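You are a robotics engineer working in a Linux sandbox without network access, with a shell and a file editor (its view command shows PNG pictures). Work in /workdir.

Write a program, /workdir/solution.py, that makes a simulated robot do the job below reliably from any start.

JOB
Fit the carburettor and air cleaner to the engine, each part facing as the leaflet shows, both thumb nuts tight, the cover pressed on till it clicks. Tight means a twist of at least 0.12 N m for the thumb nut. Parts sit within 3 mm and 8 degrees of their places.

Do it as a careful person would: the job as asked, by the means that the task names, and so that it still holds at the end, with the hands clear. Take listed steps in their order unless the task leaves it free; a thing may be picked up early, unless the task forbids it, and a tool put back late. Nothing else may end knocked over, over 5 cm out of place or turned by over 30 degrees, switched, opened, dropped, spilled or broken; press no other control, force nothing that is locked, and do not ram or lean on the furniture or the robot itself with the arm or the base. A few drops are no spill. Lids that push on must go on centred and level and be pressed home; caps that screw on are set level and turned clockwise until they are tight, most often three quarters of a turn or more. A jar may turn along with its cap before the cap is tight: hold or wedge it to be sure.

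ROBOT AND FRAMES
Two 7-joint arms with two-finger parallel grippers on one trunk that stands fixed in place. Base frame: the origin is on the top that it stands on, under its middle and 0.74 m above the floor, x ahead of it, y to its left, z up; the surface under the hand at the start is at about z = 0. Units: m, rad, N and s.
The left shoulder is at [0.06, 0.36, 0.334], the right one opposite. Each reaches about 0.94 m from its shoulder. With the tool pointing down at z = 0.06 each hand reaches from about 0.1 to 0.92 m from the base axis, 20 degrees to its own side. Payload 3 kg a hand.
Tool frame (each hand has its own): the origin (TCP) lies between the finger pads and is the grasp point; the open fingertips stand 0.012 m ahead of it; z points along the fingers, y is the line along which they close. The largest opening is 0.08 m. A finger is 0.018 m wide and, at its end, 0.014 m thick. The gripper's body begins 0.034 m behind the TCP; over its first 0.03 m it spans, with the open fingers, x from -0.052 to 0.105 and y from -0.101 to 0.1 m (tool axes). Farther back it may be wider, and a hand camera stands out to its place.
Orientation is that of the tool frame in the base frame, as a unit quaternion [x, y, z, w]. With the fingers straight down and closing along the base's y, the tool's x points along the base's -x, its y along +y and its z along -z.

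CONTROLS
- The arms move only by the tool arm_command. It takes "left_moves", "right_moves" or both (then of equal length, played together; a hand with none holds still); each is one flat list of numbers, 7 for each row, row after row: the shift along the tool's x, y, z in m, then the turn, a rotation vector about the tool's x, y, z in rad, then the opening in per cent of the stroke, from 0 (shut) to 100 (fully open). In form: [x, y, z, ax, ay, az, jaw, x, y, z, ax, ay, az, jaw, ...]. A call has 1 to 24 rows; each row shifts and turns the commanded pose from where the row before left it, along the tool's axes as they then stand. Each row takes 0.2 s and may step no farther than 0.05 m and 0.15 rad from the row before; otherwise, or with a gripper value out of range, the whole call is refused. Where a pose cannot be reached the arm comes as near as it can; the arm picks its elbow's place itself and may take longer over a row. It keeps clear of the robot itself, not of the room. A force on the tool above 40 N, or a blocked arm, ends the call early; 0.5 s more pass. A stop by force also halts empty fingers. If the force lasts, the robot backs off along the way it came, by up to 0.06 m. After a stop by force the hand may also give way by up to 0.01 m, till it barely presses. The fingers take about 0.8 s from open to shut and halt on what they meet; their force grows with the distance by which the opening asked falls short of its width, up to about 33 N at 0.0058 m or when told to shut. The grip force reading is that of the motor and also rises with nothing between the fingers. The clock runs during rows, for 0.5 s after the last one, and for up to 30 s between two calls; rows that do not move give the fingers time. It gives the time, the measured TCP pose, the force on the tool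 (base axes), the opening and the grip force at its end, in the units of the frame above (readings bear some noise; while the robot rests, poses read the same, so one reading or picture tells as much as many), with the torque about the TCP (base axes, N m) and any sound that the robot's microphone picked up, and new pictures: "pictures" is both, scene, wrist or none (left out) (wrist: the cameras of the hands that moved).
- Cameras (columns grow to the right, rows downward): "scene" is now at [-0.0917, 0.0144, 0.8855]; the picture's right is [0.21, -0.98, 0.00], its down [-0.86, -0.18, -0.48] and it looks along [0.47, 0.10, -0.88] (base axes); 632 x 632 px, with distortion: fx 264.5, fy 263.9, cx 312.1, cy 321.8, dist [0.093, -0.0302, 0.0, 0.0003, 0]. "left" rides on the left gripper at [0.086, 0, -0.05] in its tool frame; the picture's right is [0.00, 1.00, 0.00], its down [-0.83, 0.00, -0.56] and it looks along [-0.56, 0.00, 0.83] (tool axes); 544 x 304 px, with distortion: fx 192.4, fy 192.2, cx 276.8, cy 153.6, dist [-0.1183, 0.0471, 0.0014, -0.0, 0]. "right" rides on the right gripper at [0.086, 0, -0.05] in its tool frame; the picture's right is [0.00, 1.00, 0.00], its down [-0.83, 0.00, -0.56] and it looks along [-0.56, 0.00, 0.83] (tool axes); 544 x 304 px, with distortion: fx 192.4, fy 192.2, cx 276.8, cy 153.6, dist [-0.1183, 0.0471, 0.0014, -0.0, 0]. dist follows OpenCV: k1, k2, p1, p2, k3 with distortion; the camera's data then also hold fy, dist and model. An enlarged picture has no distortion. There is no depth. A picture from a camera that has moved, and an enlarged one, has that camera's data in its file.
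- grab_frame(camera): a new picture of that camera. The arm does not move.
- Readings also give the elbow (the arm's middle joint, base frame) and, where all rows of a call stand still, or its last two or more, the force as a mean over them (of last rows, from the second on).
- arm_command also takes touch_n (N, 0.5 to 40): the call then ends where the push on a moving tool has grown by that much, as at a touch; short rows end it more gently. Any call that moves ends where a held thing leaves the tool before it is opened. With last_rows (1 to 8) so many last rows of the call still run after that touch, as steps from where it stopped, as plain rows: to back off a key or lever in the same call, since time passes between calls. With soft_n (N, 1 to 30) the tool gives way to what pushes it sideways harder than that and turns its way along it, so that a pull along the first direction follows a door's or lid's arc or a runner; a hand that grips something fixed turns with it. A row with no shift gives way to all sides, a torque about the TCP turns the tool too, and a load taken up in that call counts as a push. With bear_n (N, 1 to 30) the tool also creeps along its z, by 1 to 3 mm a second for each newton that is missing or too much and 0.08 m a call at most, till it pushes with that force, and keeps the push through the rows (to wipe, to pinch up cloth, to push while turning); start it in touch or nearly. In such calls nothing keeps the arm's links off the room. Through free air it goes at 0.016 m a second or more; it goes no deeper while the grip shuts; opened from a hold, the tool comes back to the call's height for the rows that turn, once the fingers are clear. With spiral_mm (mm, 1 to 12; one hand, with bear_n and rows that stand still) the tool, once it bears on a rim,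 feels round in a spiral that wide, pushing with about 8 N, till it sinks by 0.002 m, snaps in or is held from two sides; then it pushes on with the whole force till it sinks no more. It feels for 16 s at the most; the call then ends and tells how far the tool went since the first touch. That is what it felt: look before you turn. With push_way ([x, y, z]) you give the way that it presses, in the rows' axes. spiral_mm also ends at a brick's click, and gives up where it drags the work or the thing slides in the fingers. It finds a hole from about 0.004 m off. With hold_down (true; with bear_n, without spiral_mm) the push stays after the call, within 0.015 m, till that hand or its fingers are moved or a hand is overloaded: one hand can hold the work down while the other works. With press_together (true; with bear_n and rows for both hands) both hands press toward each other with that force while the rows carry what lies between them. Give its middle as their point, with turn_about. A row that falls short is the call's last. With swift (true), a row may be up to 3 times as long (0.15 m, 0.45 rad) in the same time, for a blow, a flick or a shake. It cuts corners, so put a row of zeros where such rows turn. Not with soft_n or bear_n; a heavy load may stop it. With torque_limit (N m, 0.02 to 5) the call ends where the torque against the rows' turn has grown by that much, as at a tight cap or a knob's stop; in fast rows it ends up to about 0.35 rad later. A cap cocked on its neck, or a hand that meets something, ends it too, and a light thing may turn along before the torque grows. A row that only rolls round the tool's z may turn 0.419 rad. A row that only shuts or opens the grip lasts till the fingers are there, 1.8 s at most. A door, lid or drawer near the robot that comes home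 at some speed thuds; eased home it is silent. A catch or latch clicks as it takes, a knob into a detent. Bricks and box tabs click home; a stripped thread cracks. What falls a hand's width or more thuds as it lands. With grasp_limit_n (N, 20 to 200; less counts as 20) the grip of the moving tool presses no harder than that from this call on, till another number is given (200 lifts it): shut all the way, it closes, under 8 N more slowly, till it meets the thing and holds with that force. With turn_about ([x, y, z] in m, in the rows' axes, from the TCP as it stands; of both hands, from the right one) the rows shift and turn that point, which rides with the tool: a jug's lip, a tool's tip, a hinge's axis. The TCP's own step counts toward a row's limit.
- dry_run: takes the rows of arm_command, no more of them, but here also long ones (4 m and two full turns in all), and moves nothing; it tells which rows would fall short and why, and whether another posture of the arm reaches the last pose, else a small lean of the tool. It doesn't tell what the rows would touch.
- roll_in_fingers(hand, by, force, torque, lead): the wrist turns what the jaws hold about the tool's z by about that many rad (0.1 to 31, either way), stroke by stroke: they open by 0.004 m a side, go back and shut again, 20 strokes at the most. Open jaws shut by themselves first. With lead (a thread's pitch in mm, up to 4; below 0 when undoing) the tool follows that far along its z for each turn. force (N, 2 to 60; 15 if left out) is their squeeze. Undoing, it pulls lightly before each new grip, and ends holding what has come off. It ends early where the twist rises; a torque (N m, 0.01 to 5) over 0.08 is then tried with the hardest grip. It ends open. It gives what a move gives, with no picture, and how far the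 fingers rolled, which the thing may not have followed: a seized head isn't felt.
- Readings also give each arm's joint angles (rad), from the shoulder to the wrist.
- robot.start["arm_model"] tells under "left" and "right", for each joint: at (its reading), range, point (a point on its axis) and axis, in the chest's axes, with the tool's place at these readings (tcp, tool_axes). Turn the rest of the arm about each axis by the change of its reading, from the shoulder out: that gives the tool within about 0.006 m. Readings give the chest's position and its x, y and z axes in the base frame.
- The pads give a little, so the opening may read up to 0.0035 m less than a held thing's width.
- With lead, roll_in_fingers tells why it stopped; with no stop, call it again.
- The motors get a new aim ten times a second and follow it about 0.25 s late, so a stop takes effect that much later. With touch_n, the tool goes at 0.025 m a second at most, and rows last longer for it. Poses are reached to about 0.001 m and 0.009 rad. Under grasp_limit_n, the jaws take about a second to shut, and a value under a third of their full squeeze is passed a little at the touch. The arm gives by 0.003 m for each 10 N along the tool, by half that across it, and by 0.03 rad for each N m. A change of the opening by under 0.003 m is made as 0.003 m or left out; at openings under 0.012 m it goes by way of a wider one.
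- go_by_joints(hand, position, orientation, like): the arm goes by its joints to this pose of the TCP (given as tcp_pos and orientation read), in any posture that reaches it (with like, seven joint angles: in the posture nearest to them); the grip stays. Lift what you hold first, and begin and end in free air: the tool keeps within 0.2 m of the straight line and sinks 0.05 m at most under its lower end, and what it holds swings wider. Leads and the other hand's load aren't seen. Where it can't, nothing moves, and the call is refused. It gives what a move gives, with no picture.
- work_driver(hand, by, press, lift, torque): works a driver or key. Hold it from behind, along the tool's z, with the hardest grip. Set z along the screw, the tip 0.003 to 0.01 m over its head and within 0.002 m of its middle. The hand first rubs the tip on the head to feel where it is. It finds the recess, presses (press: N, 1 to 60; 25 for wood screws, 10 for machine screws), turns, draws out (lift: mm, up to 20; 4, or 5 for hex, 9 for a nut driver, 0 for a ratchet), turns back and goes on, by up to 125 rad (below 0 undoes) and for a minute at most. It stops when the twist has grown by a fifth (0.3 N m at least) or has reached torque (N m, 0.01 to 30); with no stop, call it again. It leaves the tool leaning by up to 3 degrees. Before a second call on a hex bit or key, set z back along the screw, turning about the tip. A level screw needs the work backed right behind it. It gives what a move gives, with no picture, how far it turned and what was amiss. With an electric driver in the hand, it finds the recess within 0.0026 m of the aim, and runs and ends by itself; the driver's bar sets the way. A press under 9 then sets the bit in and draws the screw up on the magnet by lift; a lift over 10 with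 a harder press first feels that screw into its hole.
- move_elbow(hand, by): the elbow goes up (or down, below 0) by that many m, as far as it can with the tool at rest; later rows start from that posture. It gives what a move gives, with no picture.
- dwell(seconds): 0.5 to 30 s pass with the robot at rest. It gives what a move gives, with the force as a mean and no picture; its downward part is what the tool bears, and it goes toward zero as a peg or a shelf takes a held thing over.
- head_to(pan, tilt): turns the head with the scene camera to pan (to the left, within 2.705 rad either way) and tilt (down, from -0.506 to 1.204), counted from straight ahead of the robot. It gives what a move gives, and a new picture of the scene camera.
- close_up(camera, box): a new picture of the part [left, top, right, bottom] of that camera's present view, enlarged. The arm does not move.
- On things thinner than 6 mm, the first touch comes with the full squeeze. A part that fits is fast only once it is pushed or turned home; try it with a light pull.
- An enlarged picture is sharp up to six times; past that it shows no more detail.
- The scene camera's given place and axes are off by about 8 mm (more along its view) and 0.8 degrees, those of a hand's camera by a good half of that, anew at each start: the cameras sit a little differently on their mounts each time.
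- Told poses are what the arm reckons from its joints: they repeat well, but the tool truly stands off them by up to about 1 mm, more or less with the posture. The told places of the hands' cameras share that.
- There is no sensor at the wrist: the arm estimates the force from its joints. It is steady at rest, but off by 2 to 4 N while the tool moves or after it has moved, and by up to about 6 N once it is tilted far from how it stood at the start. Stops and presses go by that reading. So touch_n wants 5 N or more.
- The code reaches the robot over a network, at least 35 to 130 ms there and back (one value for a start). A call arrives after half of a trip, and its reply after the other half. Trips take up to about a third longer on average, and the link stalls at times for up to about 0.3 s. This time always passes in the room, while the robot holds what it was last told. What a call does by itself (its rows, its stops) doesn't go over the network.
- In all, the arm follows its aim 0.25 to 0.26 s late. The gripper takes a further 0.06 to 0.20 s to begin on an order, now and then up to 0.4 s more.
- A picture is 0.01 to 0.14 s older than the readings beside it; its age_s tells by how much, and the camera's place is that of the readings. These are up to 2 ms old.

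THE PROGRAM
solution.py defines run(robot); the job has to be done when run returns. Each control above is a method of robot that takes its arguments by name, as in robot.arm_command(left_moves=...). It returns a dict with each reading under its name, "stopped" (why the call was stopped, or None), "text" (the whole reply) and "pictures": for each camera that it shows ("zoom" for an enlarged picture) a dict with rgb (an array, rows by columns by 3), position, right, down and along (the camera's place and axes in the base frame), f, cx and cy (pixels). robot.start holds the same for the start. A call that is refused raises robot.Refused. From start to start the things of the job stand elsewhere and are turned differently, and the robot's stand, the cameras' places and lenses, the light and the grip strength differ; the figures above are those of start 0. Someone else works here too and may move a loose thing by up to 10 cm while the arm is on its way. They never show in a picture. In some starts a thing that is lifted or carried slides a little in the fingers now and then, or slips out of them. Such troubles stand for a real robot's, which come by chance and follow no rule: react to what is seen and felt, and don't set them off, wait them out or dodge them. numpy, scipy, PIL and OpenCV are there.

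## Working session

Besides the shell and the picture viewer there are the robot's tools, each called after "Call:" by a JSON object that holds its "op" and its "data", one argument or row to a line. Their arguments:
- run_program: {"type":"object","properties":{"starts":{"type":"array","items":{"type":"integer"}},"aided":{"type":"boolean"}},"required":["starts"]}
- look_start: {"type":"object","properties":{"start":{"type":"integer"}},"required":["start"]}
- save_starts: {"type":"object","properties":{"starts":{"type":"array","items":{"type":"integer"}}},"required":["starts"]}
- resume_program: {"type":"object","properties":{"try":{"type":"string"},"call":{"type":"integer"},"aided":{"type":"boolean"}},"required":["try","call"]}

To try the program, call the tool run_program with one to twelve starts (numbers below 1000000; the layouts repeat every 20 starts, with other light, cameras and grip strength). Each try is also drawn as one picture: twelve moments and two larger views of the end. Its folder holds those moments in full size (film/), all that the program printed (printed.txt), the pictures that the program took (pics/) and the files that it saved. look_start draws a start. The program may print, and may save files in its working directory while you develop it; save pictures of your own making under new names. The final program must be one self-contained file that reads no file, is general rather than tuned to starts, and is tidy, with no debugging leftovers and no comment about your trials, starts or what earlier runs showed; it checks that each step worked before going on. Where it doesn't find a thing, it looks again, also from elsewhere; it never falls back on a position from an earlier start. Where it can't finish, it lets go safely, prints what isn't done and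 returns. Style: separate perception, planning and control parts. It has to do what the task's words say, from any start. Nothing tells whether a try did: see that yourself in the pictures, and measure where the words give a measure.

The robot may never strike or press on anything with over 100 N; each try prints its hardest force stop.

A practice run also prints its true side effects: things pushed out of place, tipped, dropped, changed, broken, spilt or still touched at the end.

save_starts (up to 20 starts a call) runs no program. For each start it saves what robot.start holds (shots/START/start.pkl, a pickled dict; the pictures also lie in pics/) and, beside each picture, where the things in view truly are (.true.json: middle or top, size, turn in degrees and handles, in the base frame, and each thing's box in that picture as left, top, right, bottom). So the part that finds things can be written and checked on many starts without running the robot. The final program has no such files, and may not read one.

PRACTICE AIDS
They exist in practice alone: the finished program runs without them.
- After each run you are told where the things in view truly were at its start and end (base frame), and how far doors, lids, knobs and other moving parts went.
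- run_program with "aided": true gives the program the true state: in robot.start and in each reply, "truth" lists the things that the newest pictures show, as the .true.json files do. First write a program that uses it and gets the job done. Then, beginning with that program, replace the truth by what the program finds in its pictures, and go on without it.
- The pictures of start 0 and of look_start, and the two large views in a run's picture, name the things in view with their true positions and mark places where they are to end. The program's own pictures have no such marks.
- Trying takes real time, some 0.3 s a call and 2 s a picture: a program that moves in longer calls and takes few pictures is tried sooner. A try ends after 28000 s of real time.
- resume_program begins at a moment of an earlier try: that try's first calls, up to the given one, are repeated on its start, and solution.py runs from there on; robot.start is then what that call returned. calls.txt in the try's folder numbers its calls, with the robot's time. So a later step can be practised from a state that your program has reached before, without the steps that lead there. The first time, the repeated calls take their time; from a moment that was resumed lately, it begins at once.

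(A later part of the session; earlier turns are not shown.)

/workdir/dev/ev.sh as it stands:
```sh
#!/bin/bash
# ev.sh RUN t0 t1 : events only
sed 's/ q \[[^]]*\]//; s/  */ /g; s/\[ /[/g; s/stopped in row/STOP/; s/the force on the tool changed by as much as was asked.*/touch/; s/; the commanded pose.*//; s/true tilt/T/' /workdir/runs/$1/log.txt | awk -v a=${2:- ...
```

Call:
{"op": "run_program", "data": {
  "starts": [105,106,107,108,109,110,111,112,113,114,115,116],
  "aided": true
}}

```text
start 105: the program ran to its end; ended at 345 s after 288 calls; force stops 0; side effects: none; picture: runs/025_start105/film.png
truly, at the start (base frame, m): intake gasket middle [0.29, 0.075, 0.02], turned -90.0 degrees; insulator block middle [0.22, 0.06, 0.017], turned -25.0 degrees; baffle plate middle [0.299, 0.265, 0.031], turned -90.0 degrees; intake gasket middle [0.37, 0.075, 0.02], turned -90.0 degrees; new carburettor middle [0.38, 0.163, 0.027], turned 158.0 degrees; filter base middle [0.437, -0.295, 0.017], turned -90.0 degrees; pleated element middle [0.5, -0.462, 0.026], turned -45.0 degrees; pre-filter sleeve middle [0.288, -0.29, 0.025], turned -90.0 degrees; thumb nut middle [0.256, -0.016, 0.019], turned 81.0 degrees; thumb nut middle [0.207, -0.146, 0.009], turned -154.0 degrees; filter cover middle [0.255, -0.476, 0.036], turned 25.0 degrees; intake leaflet middle [0.644, -0.018, 0.133], turned -90.0 degrees; short engine middle [0.375, -0.095, 0.09], turned -90.0 degrees
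truly, at the end (base frame, m): baffle plate middle [0.374, -0.1, 0.127], turned -90.0 degrees; intake gasket middle [0.375, -0.099, 0.118], turned -90.0 degrees; new carburettor middle [0.368, -0.102, 0.136], turned 90.0 degrees; filter base middle [0.437, -0.295, 0.017], turned -90.0 degrees; pleated element middle [0.5, -0.462, 0.026], turned -45.0 degrees; pre-filter sleeve middle [0.288, -0.29, 0.025], turned -90.0 degrees; thumb nut middle [0.256, -0.016, 0.019], turned 81.0 degrees; thumb nut middle [0.207, -0.146, 0.009], turned -154.0 degrees; filter cover middle [0.255, -0.476, 0.036], turned 25.0 degrees; short engine middle [0.375, -0.095, 0.09], turned -90.0 degrees; intake kit board middle [0.375, -0.1, 0.01], turned -90.0 degrees; intake leaflet middle [0.644, -0.018, 0.133], turned -90.0 degrees; towel middle [0.338, 0.454, 0.022], its own corners [[0.307, 0.536, 0.003], [0.23, 0.459, 0.008], [0.449, 0.398, 0.003], [0.395, 0.524, 0.021]], 25% lying open
insulator block: stopped (right hand): the held thing left the tool
insulator block: (test) let go
insulator block: the fingers touched something on the way down
carburettor: (test) let go
carburettor: stopped in row 1 (right hand): the held thing left the tool
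The carburettor and the air cleaner are fitted.

start 106: the program ran to its end; ended at 669 s after 586 calls; force stops 0; side effects: none; picture: runs/025_start106/film.png
truly, at the start (base frame, m): intake gasket middle [0.29, 0.225, 0.02], turned -90.0 degrees; insulator block middle [0.168, 0.203, 0.008], turned 176.0 degrees; baffle plate middle [0.299, 0.415, 0.031], turned -90.0 degrees; intake gasket middle [0.37, 0.225, 0.02], turned -90.0 degrees; new carburettor middle [0.46, 0.392, 0.027], turned -107.0 degrees; filter base middle [0.437, -0.145, 0.017], turned -90.0 degrees; pleated element middle [0.503, -0.282, 0.026], turned 12.0 degrees; pre-filter sleeve middle [0.288, -0.14, 0.025], turned -90.0 degrees; thumb nut middle [0.442, 0.271, 0.019], turned 10.0 degrees; thumb nut middle [0.18, 0.026, 0.009], turned 162.0 degrees; filter cover middle [0.27, -0.319, 0.038], turned -19.0 degrees; intake leaflet middle [0.652, 0.042, 0.133], turned -89.0 degrees; short engine middle [0.375, 0.055, 0.09], turned -90.0 degrees; intake kit board middle [0.375, 0.05, 0.01], turned -90.0 degrees
truly, at the end (base frame, m): intake gasket middle [0.376, 0.05, 0.099], turned -90.0 degrees; insulator block middle [0.375, 0.05, 0.108], turned 90.0 degrees; baffle plate middle [0.513, 0.012, 0.011], turned -137.0 degrees; intake gasket middle [0.37, 0.225, 0.02], turned -90.0 degrees; new carburettor middle [0.46, 0.392, 0.027], turned -107.0 degrees; filter base middle [0.437, -0.145, 0.017], turned -90.0 degrees; pleated element middle [0.503, -0.282, 0.026], turned 12.0 degrees; pre-filter sleeve middle [0.288, -0.14, 0.025], turned -90.0 degrees; thumb nut middle [0.442, 0.271, 0.019], turned 10.0 degrees; thumb nut middle [0.18, 0.026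, 0.009], turned 162.0 degrees; filter cover middle [0.27, -0.319, 0.038], turned -19.0 degrees; short engine middle [0.375, 0.055, 0.09], turned -90.0 degrees; intake kit board middle [0.375, 0.05, 0.01], turned -90.0 degrees; intake leaflet middle [0.652, 0.042, 0.133], turned -89.0 degrees
baffle plate: (test) let go
baffle plate: it is no longer where it was
baffle plate: it is no longer where it was
baffle plate: it is no longer where it was
baffle plate: it is no longer where it was
baffle plate: it is no longer where it was
baffle plate: it is no longer where it was
baffle plate: it lies otherwise than it seemed
baffle plate: it is no longer where it was
baffle plate: it is no longer where it was
baffle plate: it lies otherwise than it seemed
baffle plate: there is no way to take hold of it
Stopped: too many setbacks with the baffle plate. Not fitted: baffle plate, gasket, carburettor, filter base.

start 107: the program ran to its end; ended at 411 s after 312 calls; force stops 0; side effects: none; picture: runs/025_start107/film.png
truly, at the start (base frame, m): intake gasket middle [0.29, 0.125, 0.02], turned -90.0 degrees; insulator block middle [0.21, 0.156, 0.014], turned 140.0 degrees; baffle plate middle [0.299, 0.315, 0.031], turned -90.0 degrees; intake gasket middle [0.37, 0.125, 0.02], turned -90.0 degrees; new carburettor middle [0.395, 0.346, 0.027], turned 25.0 degrees; filter base middle [0.437, -0.245, 0.017], turned -90.0 degrees; pleated element middle [0.489, -0.398, 0.026], turned 141.0 degrees; pre-filter sleeve middle [0.288, -0.24, 0.025], turned -90.0 degrees; thumb nut middle [0.33, 0.222, 0.019], turned -81.0 degrees; thumb nut middle [0.26, -0.151, 0.019], turned 40.0 degrees; filter cover middle [0.299, -0.407, 0.038], turned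 83.0 degrees; intake leaflet middle [0.646, -0.044, 0.133], turned -88.0 degrees
truly, at the end (base frame, m): new carburettor middle [0.369, -0.048, 0.136], turned -90.0 degrees; filter base middle [0.375, -0.05, 0.16], turned -90.0 degrees; pleated element middle [0.375, -0.05, 0.173], turned -169.0 degrees; pre-filter sleeve middle [0.288, -0.24, 0.025], turned -90.0 degrees; thumb nut middle [0.33, 0.222, 0.019], turned -81.0 degrees; thumb nut middle [0.26, -0.151, 0.019], turned 40.0 degrees; filter cover middle [0.299, -0.407, 0.038], turned 83.0 degrees; short engine middle [0.375, -0.045, 0.09], turned -90.0 degrees; intake kit board middle [0.375, -0.05, 0.01], turned -90.0 degrees; intake leaflet middle [0.646, -0.044, 0.133], turned -88.0 degrees
gasket: (test) let go
gasket: the fingers did not close on it
gasket: it is no longer where it was
filter element: (test) let go
The carburettor and the air cleaner are fitted.

start 108: the program ran to its end; ended at 94 s after 93 calls; force stops 0; side effects: none; picture: runs/025_start108/film.png
truly, at the start (base frame, m): intake gasket middle [0.29, 0.225, 0.02], turned -90.0 degrees; insulator block middle [0.212, 0.394, 0.015], turned 47.0 degrees; baffle plate middle [0.299, 0.415, 0.031], turned -90.0 degrees; intake gasket middle [0.37, 0.225, 0.02], turned -90.0 degrees; new carburettor middle [0.475, 0.379, 0.027], turned 83.0 degrees; filter base middle [0.437, -0.145, 0.017], turned -90.0 degrees; pleated element middle [0.509, -0.349, 0.024], turned 54.0 degrees; pre-filter sleeve middle [0.288, -0.14, 0.025], turned -90.0 degrees; thumb nut middle [0.41, 0.362, 0.019], turned -158.0 degrees; thumb nut middle [0.208, 0.064, 0.009], turned 29.0 degrees; filter cover middle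 [0.257, -0.322, 0.037], turned 150.0 degrees; intake leaflet middle [0.641, 0.075, 0.133], turned -91.0 degrees; short engine middle [0.375, 0.055, 0.09], turned -90.0 degrees
truly, at the end (base frame, m): intake gasket middle [0.29, 0.225, 0.02], turned -90.0 degrees; insulator block middle [0.212, 0.394, 0.015], turned 47.0 degrees; baffle plate middle [0.299, 0.415, 0.031], turned -90.0 degrees; intake gasket middle [0.284, 0.042, 0.011], turned -58.0 degrees; new carburettor middle [0.475, 0.379, 0.027], turned 83.0 degrees; filter base middle [0.437, -0.145, 0.017], turned -90.0 degrees; pleated element middle [0.509, -0.349, 0.024], turned 54.0 degrees; pre-filter sleeve middle [0.288, -0.14, 0.025], turned -90.0 degrees; thumb nut middle [0.41, 0.362, 0.019], turned -157.0 degrees; thumb nut middle [0.208, 0.064, 0.009], turned 29.0 degrees; filter cover middle [0.257, -0.322, 0.037], turned 150.0 degrees; short engine middle [0.375, 0.055, 0.09], turned -90.0 degrees; intake kit board middle [0.375, 0.05, 0.01], turned -90.0 degrees; towel middle [0.338, 0.604, 0.022], its own corners [[0.307, 0.686, 0.003], [0.23, 0.609, 0.008], [0.449, 0.548, 0.003], [0.395, 0.674, 0.021]], 25% lying open; intake leaflet middle [0.641, 0.075, 0.133], turned -91.0 degrees
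gasket: (test) let go
gasket: there is no way to take hold of it
gasket: there is no way to take hold of it
gasket: there is no way to take hold of it
gasket: there is no way to take hold of it
gasket: there is no way to take hold of it
gasket: there is no way to take hold of it
gasket: there is no way to take hold of it
gasket: there is no way to take hold of it
gasket: there is no way to take hold of it
gasket: there is no way to take hold of it
gasket: there is no way to take hold of it
Stopped: too many setbacks with the gasket. Not fitted: gasket, insulator block, baffle plate, gasket, carburettor, filter base, filter element, pre-filter sleeve.

start 109: the program ran to its end; ended at 533 s after 441 calls; force stops 0; side effects: none; picture: runs/025_start109/film.png
truly, at the start (base frame, m): intake gasket middle [0.29, 0.225, 0.02], turned -90.0 degrees; insulator block middle [0.214, 0.257, 0.015], turned -21.0 degrees; baffle plate middle [0.299, 0.415, 0.031], turned -90.0 degrees; intake gasket middle [0.37, 0.225, 0.02], turned -90.0 degrees; new carburettor middle [0.481, 0.317, 0.027], turned 7.0 degrees; filter base middle [0.437, -0.145, 0.017], turned -90.0 degrees; pleated element middle [0.521, -0.346, 0.023], turned -138.0 degrees; pre-filter sleeve middle [0.288, -0.14, 0.025], turned -90.0 degrees; thumb nut middle [0.234, 0.151, 0.019], turned -140.0 degrees; thumb nut middle [0.205, 0.017, 0.009], turned 17.0 degrees; filter cover middle [0.236, -0.322, 0.036], turned -93.0 degrees; intake leaflet middle [0.648, 0.045, 0.133], turned -90.0 degrees; short engine middle [0.375, 0.055, 0.09], turned -90.0 degrees; towel middle [0.338, 0.604, 0.022], its own corners [[0.307, 0.686, 0.003], [0.23, 0.609, 0.008], [0.449, 0.548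, 0.003], [0.395, 0.674, 0.021]], 25% lying open; intake kit board middle [0.375, 0.05, 0.01], turned -90.0 degrees
truly, at the end (base frame, m): intake gasket middle [0.375, 0.05, 0.118], turned -90.0 degrees; new carburettor middle [0.369, 0.052, 0.136], turned -90.0 degrees; filter base middle [0.375, 0.049, 0.16], turned -90.0 degrees; pleated element middle [0.376, 0.049, 0.173], turned -2.0 degrees; pre-filter sleeve middle [0.376, 0.049, 0.172], turned -132.0 degrees; thumb nut middle [0.234, 0.151, 0.019], turned -140.0 degrees; thumb nut middle [0.205, 0.017, 0.009], turned 17.0 degrees; filter cover middle [0.473, 0.315, 0.038], turned -50.0 degrees; short engine middle [0.375, 0.055, 0.09], turned -90.0 degrees; intake leaflet middle [0.648, 0.045, 0.133], turned -90.0 degrees; intake kit board middle [0.375, 0.05, 0.01], turned -90.0 degrees; towel middle [0.338, 0.604, 0.022], its own corners [[0.307, 0.686, 0.003], [0.23, 0.609, 0.008], [0.449, 0.548, 0.003], [0.395, 0.674, 0.021]], 25% lying open
insulator block: (test) let go
baffle plate: there is no way to take hold of it
filter cover: (test) let go
filter cover: it is no longer where it was
filter cover: it is no longer where it was
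filter cover: it is no longer where it was
filter cover: it lies otherwise than it seemed
filter cover: the fingers did not close on it
filter cover: the fingers did not close on it
filter cover: the fingers did not close on it
filter cover: the fingers did not close on it
filter cover: the fingers did not close on it
filter cover: the fingers did not close on it
filter cover: the fingers did not close on it
Stopped: too many setbacks with the filter cover. Not fitted: filter cover.

start 110: the program ran to its end; ended at 182 s after 153 calls; force stops 0; side effects: none; picture: runs/025_start110/film.png
truly, at the start (base frame, m): intake gasket middle [0.29, 0.325, 0.02], turned -90.0 degrees; baffle plate middle [0.299, 0.515, 0.031], turned -90.0 degrees; intake gasket middle [0.37, 0.325, 0.02], turned -90.0 degrees; new carburettor middle [0.444, 0.398, 0.027], turned 71.0 degrees; filter base middle [0.457, -0.045, 0.017], turned 1.0 degrees; pleated element middle [0.457, -0.217, 0.026], turned -147.0 degrees; pre-filter sleeve middle [0.288, -0.04, 0.025], turned -90.0 degrees; thumb nut middle [0.272, 0.252, 0.019], turned -76.0 degrees; thumb nut middle [0.27, 0.16, 0.019], turned -115.0 degrees; filter cover middle [0.195, -0.211, 0.034], turned 136.0 degrees; short engine middle [0.375, 0.155, 0.09], turned -90.0 degrees; intake leaflet middle [0.645, 0.227, 0.133], turned -90.0 degrees; intake kit board middle [0.375, 0.15, 0.01], turned -90.0 degrees; towel middle [0.338, 0.704, 0.022], its own corners [[0.307, 0.786, 0.003], [0.23, 0.709, 0.008], [0.449, 0.648, 0.003], [0.395, 0.774, 0.021]], 25% lying open
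truly, at the end (base frame, m): intake gasket middle [0.29, 0.325, 0.02], turned -90.0 degrees; insulator block middle [0.375, 0.15, 0.108], turned 89.0 degrees; baffle plate middle [0.494, 0.155, 0.011], turned -88.0 degrees; intake gasket middle [0.374, 0.15, 0.099], turned 90.0 degrees; new carburettor middle [0.444, 0.398, 0.027], turned 71.0 degrees; filter base middle [0.457, -0.045, 0.017], turned 1.0 degrees; pleated element middle [0.457, -0.217, 0.026], turned -147.0 degrees; pre-filter sleeve middle [0.288, -0.04, 0.025], turned -90.0 degrees; thumb nut middle [0.272, 0.252, 0.019], turned -76.0 degrees; thumb nut middle [0.27, 0.16, 0.019], turned -115.0 degrees; filter cover middle [0.195, -0.211, 0.034], turned 136.0 degrees; short engine middle [0.375, 0.155, 0.09], turned -90.0 degrees; intake leaflet middle [0.645, 0.227, 0.133], turned -90.0 degrees; intake kit board middle [0.375, 0.15, 0.01], turned -90.0 degrees
insulator block: the arm fell short
baffle plate: (test) let go
baffle plate: there is no way to take hold of it
baffle plate: there is no way to take hold of it
baffle plate: there is no way to take hold of it
baffle plate: there is no way to take hold of it
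baffle plate: there is no way to take hold of it
baffle plate: there is no way to take hold of it
baffle plate: there is no way to take hold of it
baffle plate: there is no way to take hold of it
baffle plate: there is no way to take hold of it
baffle plate: there is no way to take hold of it
baffle plate: there is no way to take hold of it
Stopped: too many setbacks with the baffle plate. Not fitted: baffle plate, gasket, carburettor.

start 111: the program ran to its end; ended at 247 s after 202 calls; force stops 0; side effects: none; picture: runs/025_start111/film.png
truly, at the start (base frame, m): intake gasket middle [0.29, 0.225, 0.02], turned -90.0 degrees; insulator block middle [0.207, 0.229, 0.014], turned -132.0 degrees; baffle plate middle [0.299, 0.415, 0.031], turned -90.0 degrees; intake gasket middle [0.37, 0.225, 0.02], turned -90.0 degrees; new carburettor middle [0.427, 0.33, 0.027], turned -124.0 degrees; filter base middle [0.437, -0.145, 0.017], turned -90.0 degrees; pleated element middle [0.505, -0.339, 0.025], turned -142.0 degrees; pre-filter sleeve middle [0.288, -0.14, 0.025], turned -90.0 degrees; thumb nut middle [0.318, 0.314, 0.019], turned 118.0 degrees; thumb nut middle [0.175, -0.044, 0.009], turned -179.0 degrees; filter cover middle [0.301, -0.329, 0.038], turned -102.0 degrees; intake leaflet middle [0.648, 0.04, 0.133], turned -91.0 degrees; short engine middle [0.375, 0.055, 0.09], turned -90.0 degrees; towel middle [0.338, 0.604, 0.022], its own corners [[0.307, 0.686, 0.003], [0.23, 0.609, 0.008], [0.449, 0.548, 0.003], [0.395, 0.674, 0.021]], 25% lying open; intake kit board middle [0.375, 0.05, 0.01], turned -90.0 degrees
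truly, at the end (base frame, m): insulator block middle [0.376, 0.05, 0.107], turned -90.0 degrees; baffle plate middle [0.374, 0.05, 0.127], turned -90.0 degrees; intake gasket middle [0.369, 0.028, 0.118], turned -89.0 degrees; new carburettor middle [0.427, 0.33, 0.027], turned -124.0 degrees; filter base middle [0.437, -0.145, 0.017], turned -90.0 degrees; pleated element middle [0.505, -0.339, 0.025], turned -142.0 degrees; pre-filter sleeve middle [0.288, -0.14, 0.025], turned -90.0 degrees; thumb nut middle [0.318, 0.314, 0.019], turned 118.0 degrees; thumb nut middle [0.175, -0.044, 0.009], turned -179.0 degrees; filter cover middle [0.301, -0.329, 0.038], turned -102.0 degrees; short engine middle [0.375, 0.055, 0.09], turned -90.0 degrees; intake leaflet middle [0.648, 0.04, 0.133], turned -91.0 degrees; intake kit board middle [0.375, 0.05, 0.01], turned -90.0 degrees
gasket: (test) let go
Stopped: the gasket is not to be found. Not fitted: gasket, carburettor, filter base.

start 112: the program ran to its end; ended at 259 s after 174 calls; force stops 0; side effects: none; picture: runs/025_start112/film.png
truly, at the start (base frame, m): intake gasket middle [0.29, 0.225, 0.02], turned -90.0 degrees; insulator block middle [0.172, 0.187, 0.008], turned -110.0 degrees; baffle plate middle [0.299, 0.415, 0.031], turned -90.0 degrees; intake gasket middle [0.37, 0.225, 0.02], turned -90.0 degrees; new carburettor middle [0.407, 0.397, 0.027], turned 162.0 degrees; filter base middle [0.437, -0.145, 0.017], turned -90.0 degrees; pleated element middle [0.438, -0.319, 0.026], turned 22.0 degrees; pre-filter sleeve middle [0.288, -0.14, 0.025], turned -90.0 degrees; thumb nut middle [0.375, 0.338, 0.019], turned -75.0 degrees; thumb nut middle [0.182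, -0.015, 0.009], turned 108.0 degrees; filter cover middle [0.268, -0.282, 0.038], turned 12.0 degrees; intake leaflet middle [0.645, 0.085, 0.133], turned -92.0 degrees; towel middle [0.338, 0.604, 0.022], its own corners [[0.307, 0.686, 0.003], [0.23, 0.609, 0.008], [0.449, 0.548, 0.003], [0.395, 0.674, 0.021]], 25% lying open; short engine middle [0.375, 0.055, 0.09], turned -90.0 degrees
truly, at the end (base frame, m): intake gasket middle [0.29, 0.225, 0.02], turned -90.0 degrees; insulator block middle [0.172, 0.187, 0.008], turned -110.0 degrees; baffle plate middle [0.299, 0.415, 0.031], turned -90.0 degrees; intake gasket middle [0.463, 0.05, 0.011], turned -32.0 degrees; new carburettor middle [0.407, 0.397, 0.027], turned 162.0 degrees; filter base middle [0.437, -0.145, 0.017], turned -90.0 degrees; pleated element middle [0.438, -0.319, 0.026], turned 22.0 degrees; pre-filter sleeve middle [0.288, -0.14, 0.025], turned -90.0 degrees; thumb nut middle [0.375, 0.338, 0.019], turned -75.0 degrees; thumb nut middle [0.182, -0.015, 0.009], turned 108.0 degrees; filter cover middle [0.268, -0.282, 0.038], turned 12.0 degrees; intake leaflet middle [0.645, 0.085, 0.133], turned -92.0 degrees; short engine middle [0.375, 0.055, 0.09], turned -90.0 degrees; intake kit board middle [0.375, 0.05, 0.01], turned -90.0 degrees
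gasket: (test) let go
gasket: the fingers did not close on it
gasket: the fingers did not close on it
gasket: there is no way to take hold of it
gasket: the fingers did not close on it
gasket: the fingers did not close on it
gasket: there is no way to take hold of it
gasket: the fingers did not close on it
gasket: the fingers did not close on it
gasket: there is no way to take hold of it
gasket: the fingers did not close on it
gasket: the fingers did not close on it
Stopped: too many setbacks with the gasket. Not fitted: gasket, insulator block, baffle plate, gasket, carburettor, filter base, filter element.

start 113: the program ran to its end; ended at 409 s after 347 calls; force stops 0; side effects: none; picture: runs/025_start113/film.png
truly, at the start (base frame, m): intake gasket middle [0.29, 0.225, 0.02], turned -90.0 degrees; insulator block middle [0.209, 0.316, 0.014], turned -43.0 degrees; baffle plate middle [0.299, 0.415, 0.031], turned -90.0 degrees; intake gasket middle [0.37, 0.225, 0.02], turned -90.0 degrees; new carburettor middle [0.427, 0.361, 0.027], turned -44.0 degrees; filter base middle [0.437, -0.145, 0.017], turned -90.0 degrees; pleated element middle [0.469, -0.331, 0.026], turned -60.0 degrees; pre-filter sleeve middle [0.278, -0.132, 0.025], turned 16.0 degrees; thumb nut middle [0.247, 0.145, 0.019], turned -126.0 degrees; thumb nut middle [0.236, 0.041, 0.019], turned -146.0 degrees; filter cover middle [0.268, -0.366, 0.035], turned 31.0 degrees; intake leaflet middle [0.647, 0.017, 0.133], turned -90.0 degrees; short engine middle [0.375, 0.055, 0.09], turned -90.0 degrees; intake kit board middle [0.375, 0.05, 0.01], turned -90.0 degrees; towel middle [0.338, 0.604, 0.022], its own corners [[0.307, 0.686, 0.003], [0.23,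 0.609, 0.008], [0.449, 0.548, 0.003], [0.395, 0.674, 0.021]], 25% lying open
truly, at the end (base frame, m): intake gasket middle [0.375, 0.05, 0.099], turned -90.0 degrees; new carburettor middle [0.368, 0.052, 0.136], turned -89.0 degrees; filter base middle [0.375, 0.05, 0.16], turned -90.0 degrees; pleated element middle [0.375, 0.05, 0.173], turned -18.0 degrees; pre-filter sleeve middle [0.376, 0.05, 0.172], turned 153.0 degrees; thumb nut middle [0.247, 0.145, 0.019], turned -126.0 degrees; thumb nut middle [0.236, 0.041, 0.019], turned -146.0 degrees; filter cover middle [0.268, -0.366, 0.035], turned 31.0 degrees; short engine middle [0.375, 0.055, 0.09], turned -90.0 degrees; intake kit board middle [0.375, 0.05, 0.01], turned -90.0 degrees; intake leaflet middle [0.647, 0.017, 0.133], turned -90.0 degrees
insulator block: the fingers touched something on the way down
insulator block: the insulator block had to be laid out afresh
insulator block: (test) let go
pre-filter sleeve: (test) let go
The carburettor and the air cleaner are fitted.

start 114: the program ran to its end; ended at 203 s after 173 calls; force stops 0; side effects: none; picture: runs/025_start114/film.png
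truly, at the start (base frame, m): intake gasket middle [0.29, 0.225, 0.02], turned -90.0 degrees; insulator block middle [0.214, 0.399, 0.014], turned -78.0 degrees; baffle plate middle [0.299, 0.415, 0.031], turned -90.0 degrees; intake gasket middle [0.37, 0.225, 0.02], turned -90.0 degrees; new carburettor middle [0.475, 0.357, 0.027], turned -40.0 degrees; filter base middle [0.437, -0.145, 0.017], turned -90.0 degrees; pleated element middle [0.521, -0.294, 0.026], turned 57.0 degrees; pre-filter sleeve middle [0.288, -0.14, 0.025], turned -90.0 degrees; thumb nut middle [0.253, 0.131, 0.019], turned 75.0 degrees; thumb nut middle [0.167, -0.121, 0.009], turned 9.0 degrees; filter cover middle [0.293, -0.377, 0.036], turned -16.0 degrees; intake leaflet middle [0.64, 0.069, 0.133], turned -89.0 degrees; short engine middle [0.375, 0.055, 0.09], turned -90.0 degrees; intake kit board middle [0.375, 0.05, 0.01], turned -90.0 degrees
truly, at the end (base frame, m): intake gasket middle [0.29, 0.225, 0.02], turned -90.0 degrees; insulator block middle [0.375, 0.05, 0.108], turned -90.0 degrees; baffle plate middle [0.491, 0.047, 0.011], turned -98.0 degrees; intake gasket middle [0.375, 0.05, 0.099], turned -90.0 degrees; new carburettor middle [0.475, 0.357, 0.027], turned -40.0 degrees; filter base middle [0.437, -0.145, 0.017], turned -90.0 degrees; pleated element middle [0.521, -0.294, 0.026], turned 57.0 degrees; pre-filter sleeve middle [0.288, -0.14, 0.025], turned -90.0 degrees; thumb nut middle [0.253, 0.131, 0.019], turned 75.0 degrees; thumb nut middle [0.167, -0.121, 0.009], turned 9.0 degrees; filter cover middle [0.293, -0.377, 0.036], turned -16.0 degrees; short engine middle [0.375, 0.055, 0.09], turned -90.0 degrees; intake leaflet middle [0.64,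 0.069, 0.133], turned -89.0 degrees; intake kit board middle [0.375, 0.05, 0.01], turned -90.0 degrees; towel middle [0.338, 0.604, 0.022], its own corners [[0.307, 0.686, 0.003], [0.23, 0.609, 0.008], [0.449, 0.548, 0.003], [0.395, 0.674, 0.021]], 25% lying open
insulator block: the insulator block had to be laid out afresh
baffle plate: (test) let go
baffle plate: there is no way to take hold of it
baffle plate: there is no way to take hold of it
baffle plate: there is no way to take hold of it
baffle plate: there is no way to take hold of it
baffle plate: there is no way to take hold of it
baffle plate: there is no way to take hold of it
baffle plate: there is no way to take hold of it
baffle plate: there is no way to take hold of it
baffle plate: there is no way to take hold of it
baffle plate: there is no way to take hold of it
baffle plate: there is no way to take hold of it
Stopped: too many setbacks with the baffle plate. Not fitted: baffle plate, gasket, carburettor, filter base, filter element, pre-filter sleeve, filter cover.

start 115: the program ran to its end; ended at 242 s after 189 calls; force stops 0; side effects: none; picture: runs/025_start115/film.png
truly, at the start (base frame, m): intake gasket middle [0.29, 0.225, 0.02], turned -90.0 degrees; insulator block middle [0.259, 0.327, 0.018], turned 37.0 degrees; baffle plate middle [0.299, 0.415, 0.031], turned -90.0 degrees; intake gasket middle [0.37, 0.225, 0.02], turned -90.0 degrees; new carburettor middle [0.488, 0.348, 0.027], turned -156.0 degrees; filter base middle [0.437, -0.145, 0.017], turned -90.0 degrees; pleated element middle [0.463, -0.307, 0.026], turned -172.0 degrees; pre-filter sleeve middle [0.288, -0.14, 0.025], turned -90.0 degrees; thumb nut middle [0.366, 0.37, 0.019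], turned 46.0 degrees; thumb nut middle [0.247, 0.028, 0.019], turned -79.0 degrees; filter cover middle [0.238, -0.366, 0.034], turned 91.0 degrees; intake leaflet middle [0.64, 0.034, 0.133], turned -91.0 degrees; short engine middle [0.375, 0.055, 0.09], turned -90.0 degrees; intake kit board middle [0.375, 0.05, 0.01], turned -90.0 degrees
truly, at the end (base frame, m): intake gasket middle [0.331, 0.056, 0.04], turned -87.0 degrees; insulator block middle [0.376, 0.05, 0.107], turned -90.0 degrees; baffle plate middle [0.375, 0.05, 0.127], turned -90.0 degrees; intake gasket middle [0.376, 0.05, 0.099], turned -90.0 degrees; new carburettor middle [0.488, 0.348, 0.027], turned -156.0 degrees; filter base middle [0.437, -0.145, 0.017], turned -90.0 degrees; pleated element middle [0.463, -0.307, 0.026], turned -172.0 degrees; pre-filter sleeve middle [0.288, -0.14, 0.025], turned -90.0 degrees; thumb nut middle [0.366, 0.37, 0.019], turned 46.0 degrees; thumb nut middle [0.247, 0.028, 0.019], turned -79.0 degrees; filter cover middle [0.238, -0.366, 0.034], turned 91.0 degrees; short engine middle [0.375, 0.055, 0.09], turned -90.0 degrees; intake leaflet middle [0.64, 0.034, 0.133], turned -91.0 degrees; intake kit board middle [0.375, 0.05, 0.01], turned -90.0 degrees
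gasket: (test) let go
Stopped: the gasket is not to be found. Not fitted: gasket, carburettor.

start 116: the program ran to its end; ended at 490 s after 381 calls; force stops 3, the hardest at 40 N; side effects: none; picture: runs/025_start116/film.png
truly, at the start (base frame, m): intake gasket middle [0.29, 0.225, 0.02], turned -90.0 degrees; insulator block middle [0.184, 0.168, 0.008], turned -69.0 degrees; baffle plate middle [0.299, 0.415, 0.031], turned -90.0 degrees; intake gasket middle [0.37, 0.225, 0.02], turned -90.0 degrees; new carburettor middle [0.43, 0.366, 0.027], turned 79.0 degrees; filter base middle [0.437, -0.145, 0.017], turned -90.0 degrees; pleated element middle [0.508, -0.342, 0.024], turned 42.0 degrees; pre-filter sleeve middle [0.306, -0.136, 0.025], turned -5.0 degrees; thumb nut middle [0.287, 0.132, 0.019], turned -2.0 degrees; thumb nut middle [0.194, 0.059, 0.009], turned -163.0 degrees; filter cover middle [0.305, -0.341, 0.038], turned -162.0 degrees; intake leaflet middle [0.652, -0.003, 0.133], turned -91.0 degrees; short engine middle [0.375, 0.055, 0.09], turned -90.0 degrees; intake kit board middle [0.375, 0.05, 0.01], turned -90.0 degrees
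truly, at the end (base frame, m): intake gasket middle [0.28, 0.096, 0.011], turned -176.0 degrees; insulator block middle [0.375, 0.05, 0.107], turned -90.0 degrees; baffle plate middle [0.375, 0.05, 0.127], turned -91.0 degrees; new carburettor middle [0.43, 0.366, 0.027], turned 79.0 degrees; filter base middle [0.437, -0.145, 0.017], turned -90.0 degrees; pleated element middle [0.508, -0.342, 0.024], turned 42.0 degrees; pre-filter sleeve middle [0.306, -0.136, 0.025], turned -5.0 degrees; thumb nut middle [0.292, 0.137, 0.019], turned -3.0 degrees; thumb nut middle [0.194, 0.059, 0.009], turned -163.0 degrees; filter cover middle [0.305, -0.341, 0.038], turned -162.0 degrees; short engine middle [0.375, 0.055, 0.09], turned -90.0 degrees; intake kit board middle [0.375, 0.05, 0.01], turned -90.0 degrees; towel middle [0.338, 0.604, 0.022], its own corners [[0.307, 0.686, 0.003], [0.23, 0.609, 0.008], [0.449, 0.548, 0.003], [0.395, 0.674, 0.021]], 25% lying open
gasket: (test) let go
gasket: it lies otherwise than it seemed
gasket: the fingers touched something on the way down
gasket: the fingers touched something on the way down
gasket: the fingers touched something on the way down
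gasket: it lies otherwise than it seemed
gasket: the fingers touched something on the way down
gasket: the fingers touched something on the way down
gasket: the fingers touched something on the way down
gasket: it lies otherwise than it seemed
gasket: stopped in row 1 (right hand): the force on the tool passed its limit at 40 N (the readings are from after the stop)
gasket: the fingers touched something on the way down
gasket: the fingers did not close on it
gasket: it lies otherwise than it seemed
gasket: the fingers did not close on it
Stopped: too many setbacks with the gasket. Not fitted: gasket, carburettor, filter base.
```

```bash
cd /workdir; G='PLAN|PRINT|DROP|pick (track|settle)|touch_n.: 7|grasp_limit' X=zzz W=170 dev/ev.sh 025_start112 60 170 | head -40; echo; G='PLAN|PRINT|DROP|pick (track|settle)|touch_n|grasp_limit|force on' X=zzz W=170 dev/ev.sh 025_start116 190 400 | head -60
```

```text
 65.0 DROP gasket [380.3 61. 243. ]
 68.0 #59 l arm 2 {'grasp_limit_n': 200} p [380.2 60.8 242.9] F [-0.4 -1.2 0.1] w 0.0 g 27 
 68.0 PRINT gasket: (test) let go
 76.5 PLAN gasket left angle 27 relpitch 22 tilt 22 cost 6.94 [0.7 0.3 -0. 1.7 0.1 1.5 0.2]
 85.4 v31 pick track gasket sup 1.00 col 0.98 [477. 34.9 11.1] tilt 0.0 yaw 131.1 ERR [0. -0.1 0.1] T 180 yaw -49.0
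 88.5 v32 pick track gasket sup 1.00 col 0.93 [477.2 34.9 10.9] tilt 0.0 yaw 131.1 ERR [0.2 -0.1 -0.1] T 180 yaw -49.0
 88.5 v32 pick settle gasket sup 1.00 col 0.93 [477.1 34.9 11. ] tilt 0.0 yaw 131.1 ERR [0.1 -0.1 0. ] T 180 yaw -49.0
 91.3 #74 l arm 5 {'touch_n': 7.0} p [480.9 33.1 24.9] F [-0.3 -1.3 1.6] w 53.8 g 0 STOP 5 (left hand): touch
 94.3 #75 l arm 2 {'grasp_limit_n': 20.0} p [481.6 32.6 26.5] F [0. -2.1 6.4] w 0.0 g 28 
 94.3 PRINT gasket: the fingers did not close on it
 99.4 PLAN gasket left angle 27 relpitch 22 tilt 22 cost 8.07 [0.7 0.3 -0. 1.7 0.1 1.5 0.2]
 102.4 v33 pick track gasket sup 1.00 col 0.98 [475.1 36.8 11.1] tilt 0.0 yaw 132.9 ERR [0.1 -0.2 0.1] T 180 yaw -47.0
 105.5 v34 pick track gasket sup 1.00 col 0.94 [475.2 37.1 10.8] tilt 0.0 yaw 132.8 ERR [0.2 0.1 -0.2] T 180 yaw -47.0
 105.5 v34 pick settle gasket sup 0.99 col 0.94 [475.1 37. 11. ] tilt 0.0 yaw 132.9 ERR [0.1 -0. -0. ] T 180 yaw -47.0
 108.5 #86 l arm 5 {'touch_n': 7.0} p [479.6 35.6 25. ] F [0.5 -0.5 1.3] w 53.8 g 0 STOP 5 (left hand): touch
 111.5 #87 l arm 2 {'grasp_limit_n': 20.0} p [479.8 34.7 26.2] F [-0.8 -1.5 5.6] w 0.0 g 22 
 111.5 PRINT gasket: the fingers did not close on it
 123.8 PRINT gasket: there is no way to take hold of it
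 123.8 PLAN gasket left angle 27 relpitch 22 tilt 22 cost 7.08 [0.6 0.3 -0. 1.7 0.1 1.5 0.3]
 133.2 v36 pick track gasket sup 1.00 col 0.99 [474.4 38.2 11.3] tilt 0.0 yaw 135.3 ERR [0.4 -0.8 0.3] T 180 yaw -45.0
 136.1 v37 pick track gasket sup 1.00 col 0.95 [474.3 38.4 10.8] tilt 0.0 yaw 135.1 ERR [0.3 -0.6 -0.2] T 180 yaw -45.0
 136.1 v37 pick settle gasket sup 1.00 col 0.95 [474.4 38.3 10.8] tilt 0.0 yaw 135.2 ERR [0.4 -0.7 -0.2] T 180 yaw -45.0
 139.5 #102 l arm 6 {'touch_n': 7.0} p [478.8 37.1 24.9] F [0.1 -0.4 1.1] w 54.2 g 0 STOP 6 (left hand): touch
 142.5 #103 l arm 2 {'grasp_limit_n': 20.0} p [478.8 36.6 26.4] F [0.3 -1.3 4.5] w 0.0 g 25 
 142.5 PRINT gasket: the fingers did not close on it
 147.0 PLAN gasket left angle 27 relpitch 22 tilt 22 cost 8.07 [0.6 0.3 -0. 1.7 0.1 1.5 0.3]
 150.2 v38 pick track gasket sup 1.00 col 0.98 [472.6 41.4 10.9] tilt 0.0 yaw 136.7 ERR [0.6 -0.6 -0.1] T 180 yaw -44.0
 153.3 v39 pick track gasket sup 1.00 col 0.94 [472.6 41.6 10.8] tilt 0.0 yaw 136.5 ERR [0.6 -0.4 -0.2] T 180 yaw -44.0
 153.3 v39 pick settle gasket sup 1.00 col 0.94 [472.6 41.5 10.8] tilt 0.0 yaw 136.6 ERR [0.6 -0.5 -0.2] T 180 yaw -44.0
 156.4 #114 l arm 5 {'touch_n': 7.0} p [476.6 40.9 25. ] F [1.3 -1.3 0. ] w 53.9 g 0 STOP 5 (left hand): touch
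 159.3 #115 l arm 2 {'grasp_limit_n': 20.0} p [477.2 40. 26.3] F [1.4 -3. 5.2] w 0.0 g 29 
 159.3 PRINT gasket: the fingers did not close on it

 190.2 #163 l arm 4 {'touch_n': 7.0} p [302.9 414.8 27. ] F [-2.1 -1. 0.7] w 80.0 g 0 
 191.8 #164 l arm 2 {'grasp_limit_n': 20.0} p [303. 414.9 27. ] F [-1.9 -0.9 1. ] w 67.7 g 18 
 201.6 #174 l arm 5 {'touch_n': 11.0} p [377.5 49.5 171.9] F [-3.3 0.1 -0.1] w 67.7 g 18 
 204.0 #176 l arm 8 {'touch_n': 11.0} p [377.2 49.7 132.6] F [-2.5 -1.4 1.1] w 67.7 g 18 
 207.5 PLAN gasket left angle -27 relpitch 0 tilt 0 cost 6.52 [0.9 -0.6 0. 2.7 0. 1. 0.5]
 211.9 v72 pick track gasket sup 0.99 col 0.99 [269.7 89.4 11.4] tilt 0.0 yaw 3.4 ERR [-0.3 0.4 0.4] T 180 yaw -177.0
 215.0 #185 l arm 12 {'touch_n': 11.0} p [270. 89. 49.4] F [-1.4 -1.5 1.1] w 52.9 g 0 
 215.0 v73 pick track gasket sup 0.99 col 0.96 [269.9 89.1 10.6] tilt 0.0 yaw 3.4 ERR [-0.1 0.1 -0.4] T 180 yaw -177.0
 215.0 v73 pick settle gasket sup 0.99 col 0.96 [270. 89.1 10.6] tilt 0.0 yaw 3.2 ERR [0. 0.1 -0.4] T 180 yaw -177.0
 217.1 #188 l arm 6 {'touch_n': 7.0} p [269.8 88.2 39.5] F [-1.4 -1.2 1.6] w 52.9 g 0 stops so far: 1, the hardest at 40 N | STOP 3 (left hand): the force on the tool pas
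 217.1 PRINT gasket: the fingers touched something on the way down
 233.6 PLAN gasket right angle -27 relpitch 22 tilt 22 cost 7.38 [1.6 -0.1 -0.3 2.3 -0.5 1.1 -1.1]
 243.6 v83 pick track gasket sup 1.00 col 0.99 [269. 89.4 10.3] tilt 0.0 yaw 3.2 ERR [-1. 0.4 -0.7] T 180 yaw -177.0
 246.7 #209 r arm 12 {'touch_n': 11.0} p [256.9 95.2 48.5] F [1.9 2.8 0.5] w 54.5 g 0 stops so far: 1, the hardest at 40 N
 246.7 v84 pick track gasket sup 0.99 col 0.99 [268.9 89.3 9.8] tilt 0.0 yaw 2.7 ERR [-1.1 0.3 -1.2] T 180 yaw -177.0
 246.7 v84 pick settle gasket sup 1.00 col 0.99 [269. 89.4 9.9] tilt 0.0 yaw 3.0 ERR [-1. 0.4 -1.1] T 180 yaw -177.0
 249.0 #212 r arm 5 {'touch_n': 7.0} p [260.2 93. 39.1] F [1.1 -1.1 0.5] w 54.5 g 0 stops so far: 1, the hardest at 40 N | STOP 3 (right hand): touch
 249.0 PRINT gasket: the fingers touched something on the way down
 261.9 PLAN gasket left angle 27 relpitch 22 tilt 22 cost 7.21 [1.2 -0.6 -0. 2.7 -0.4 1.1 -1.2]
 267.0 v94 pick track gasket sup 1.00 col 0.99 [269.6 88.9 12.3] tilt 0.0 yaw 3.1 ERR [-0.4 -0.1 1.3] T 180 yaw -177.0
 267.0 PRINT gasket: it lies otherwise than it seemed
 269.7 PLAN gasket right angle -27 relpitch 22 tilt 22 cost 8.28 [1.6 -0.1 -0.3 2.3 -0.5 1.1 -1.2]
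 281.1 v95 pick track gasket sup 1.00 col 0.99 [269.4 89.2 10.2] tilt 0.0 yaw 3.2 ERR [-0.6 0.2 -0.8] T 180 yaw -177.0
 284.2 #237 r arm 12 {'touch_n': 11.0} p [256. 94.8 47.4] F [1.4 1.4 -0.4] w 54.5 g 0 stops so far: 1, the hardest at 40 N
 284.2 v96 pick track gasket sup 1.00 col 0.99 [269.1 89.4 9.8] tilt 0.0 yaw 2.7 ERR [-0.9 0.4 -1.2] T 180 yaw -177.0
 284.2 v96 pick settle gasket sup 0.99 col 0.99 [269.3 89.3 10.3] tilt 0.0 yaw 3.0 ERR [-0.7 0.3 -0.7] T 180 yaw -177.0
 286.3 #240 r arm 5 {'touch_n': 7.0} p [260.2 93.2 38.7] F [1.9 -1.5 -0.4] w 54.5 g 0 stops so far: 1, the hardest at 40 N | STOP 3 (right hand): touch
 286.3 PRINT gasket: the fingers touched something on the way down
 299.4 PLAN gasket left angle -27 relpitch 0 tilt 0 cost 7.52 [0.9 -0.6 0. 2.7 0. 1. 0.5]
 303.7 v106 pick track gasket sup 1.00 col 0.99 [269.5 89.3 11.3] tilt 0.0 yaw 3.4 ERR [-0.5 0.3 0.3] T 180 yaw -177.0
 306.8 #259 l arm 12 {'touch_n': 11.0} p [269.8 89.4 49.5] F [0.1 -1.6 0.1] w 52.9 g 0 stops so far: 1, the hardest at 40 N
 306.8 v107 pick track gasket sup 0.99 col 0.96 [269.6 89.1 10.9] tilt 0.0 yaw 3.8 ERR [-0.4 0.1 -0.1] T 180 yaw -177.0
 306.8 v107 pick settle gasket sup 0.99 col 0.96 [269.6 89.2 11. ] tilt 0.0 yaw 3.5 ERR [-0.4 0.2 -0. ] T 180 yaw -177.0
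 309.1 #262 l arm 6 {'touch_n': 7.0} p [269.8 88.7 39. ] F [-0.4 0.8 0. ] w 52.9 g 0 stops so far: 1, the hardest at 40 N | STOP 4 (left hand): touch
 309.1 PRINT gasket: the fingers touched something on the way down
 325.7 PLAN gasket right angle -27 relpitch 15 tilt 15 cost 7.64 [2. -0.1 -0.7 2.3 -0.4 1. 1.9]
 336.3 v117 pick track gasket sup 0.98 col 1.00 [269.6 89.4 10.2] tilt 0.0 yaw 3.1 ERR [-0.4 0.4 -0.8] T 180 yaw -177.0
 339.4 #283 r arm 12 {'touch_n': 11.0} p [260.7 93.5 48. ] F [3.7 2.2 -1.6] w 54.5 g 0 stops so far: 1, the hardest at 40 N
 339.4 v118 pick track gasket sup 0.97 col 0.99 [270.2 88.9 10.5] tilt 0.0 yaw 3.1 ERR [0.2 -0.1 -0.5] T 180 yaw -177.0
 339.4 v118 pick settle gasket sup 0.95 col 0.99 [267.9 90.1 12.1] tilt 1.4 yaw 2.1 ERR [-2.1 1.1 1.1] T 180 yaw -177.0
 341.7 #286 r arm 5 {'touch_n': 7.0} p [262.7 91.9 38.7] F [1.7 -2.3 -1.3] w 54.5 g 0 stops so far: 1, the hardest at 40 N | STOP 3 (right hand): touch
 341.7 PRINT gasket: the fingers touched something on the way down
 355.4 PLAN gasket left angle 27 relpitch 22 tilt 22 cost 8.15 [1.2 -0.6 -0. 2.7 -0.4 1.1 -1.2]
 360.4 v128 pick track gasket sup 1.00 col 0.99 [269.9 89.1 11.8] tilt 0.0 yaw 3.2 ERR [-0.1 0.1 0.8] T 180 yaw -177.0
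 360.4 PRINT gasket: it lies otherwise than it seemed
 363.1 PLAN gasket right angle -27 relpitch 15 tilt 15 cost 8.60 [2. -0.1 -0.7 2.3 -0.4 1. 1.9]
 374.7 v129 pick track gasket sup 0.99 col 1.00 [269.9 88.9 10.5] tilt 0.0 yaw 3.3 ERR [-0.1 -0.1 -0.5] T 180 yaw -177.0
 377.8 #311 r arm 12 {'touch_n': 11.0} p [260.6 93.2 47.7] F [1.7 0.4 0.8] w 54.5 g 0 stops so far: 1, the hardest at 40 N
 377.8 v130 pick track gasket sup 1.00 col 0.99 [270.2 88.7 10.6] tilt 0.0 yaw 3.2 ERR [0.2 -0.3 -0.4] T 180 yaw -177.0
 377.8 v130 pick settle gasket sup 0.99 col 0.99 [269.6 89. 10.9] tilt 0.0 yaw 3.2 ERR [-0.4 0. -0.1] T 180 yaw -177.0
 380.6 #314 r arm 5 {'touch_n': 7.0} p [267. 91.1 24.3] F [3.1 -2.1 -1.1] w 54.5 g 0 stops so far: 1, the hardest at 40 N | STOP 5 (right hand): touch
 382.0 #315 r arm 2 {'grasp_limit_n': 20.0} p [265.6 91.4 25.7] F [1.9 -1.7 3.2] w 34.4 g 0 stops so far: 2, the hardest at 40 N | STOP 1 (right hand): the force on the t
 382.8 #316 r arm 1 p [265.2 91.4 25.9] F [1.7 0.4 -1.8] w 34.4 g 0 stops so far: 3, the hardest at 40 N | STOP 1 (right hand): the force on the tool passed its limit at 
 382.8 PRINT gasket: STOP 1 (right hand): the force on the tool passed its limit at 40 N (the readings are from after the stop)
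 397.8 PLAN gasket right angle -27 relpitch 22 tilt 22 cost 7.12 [1.6 -0.1 -0.3 2.2 -0.5 1.1 -1.1]
```

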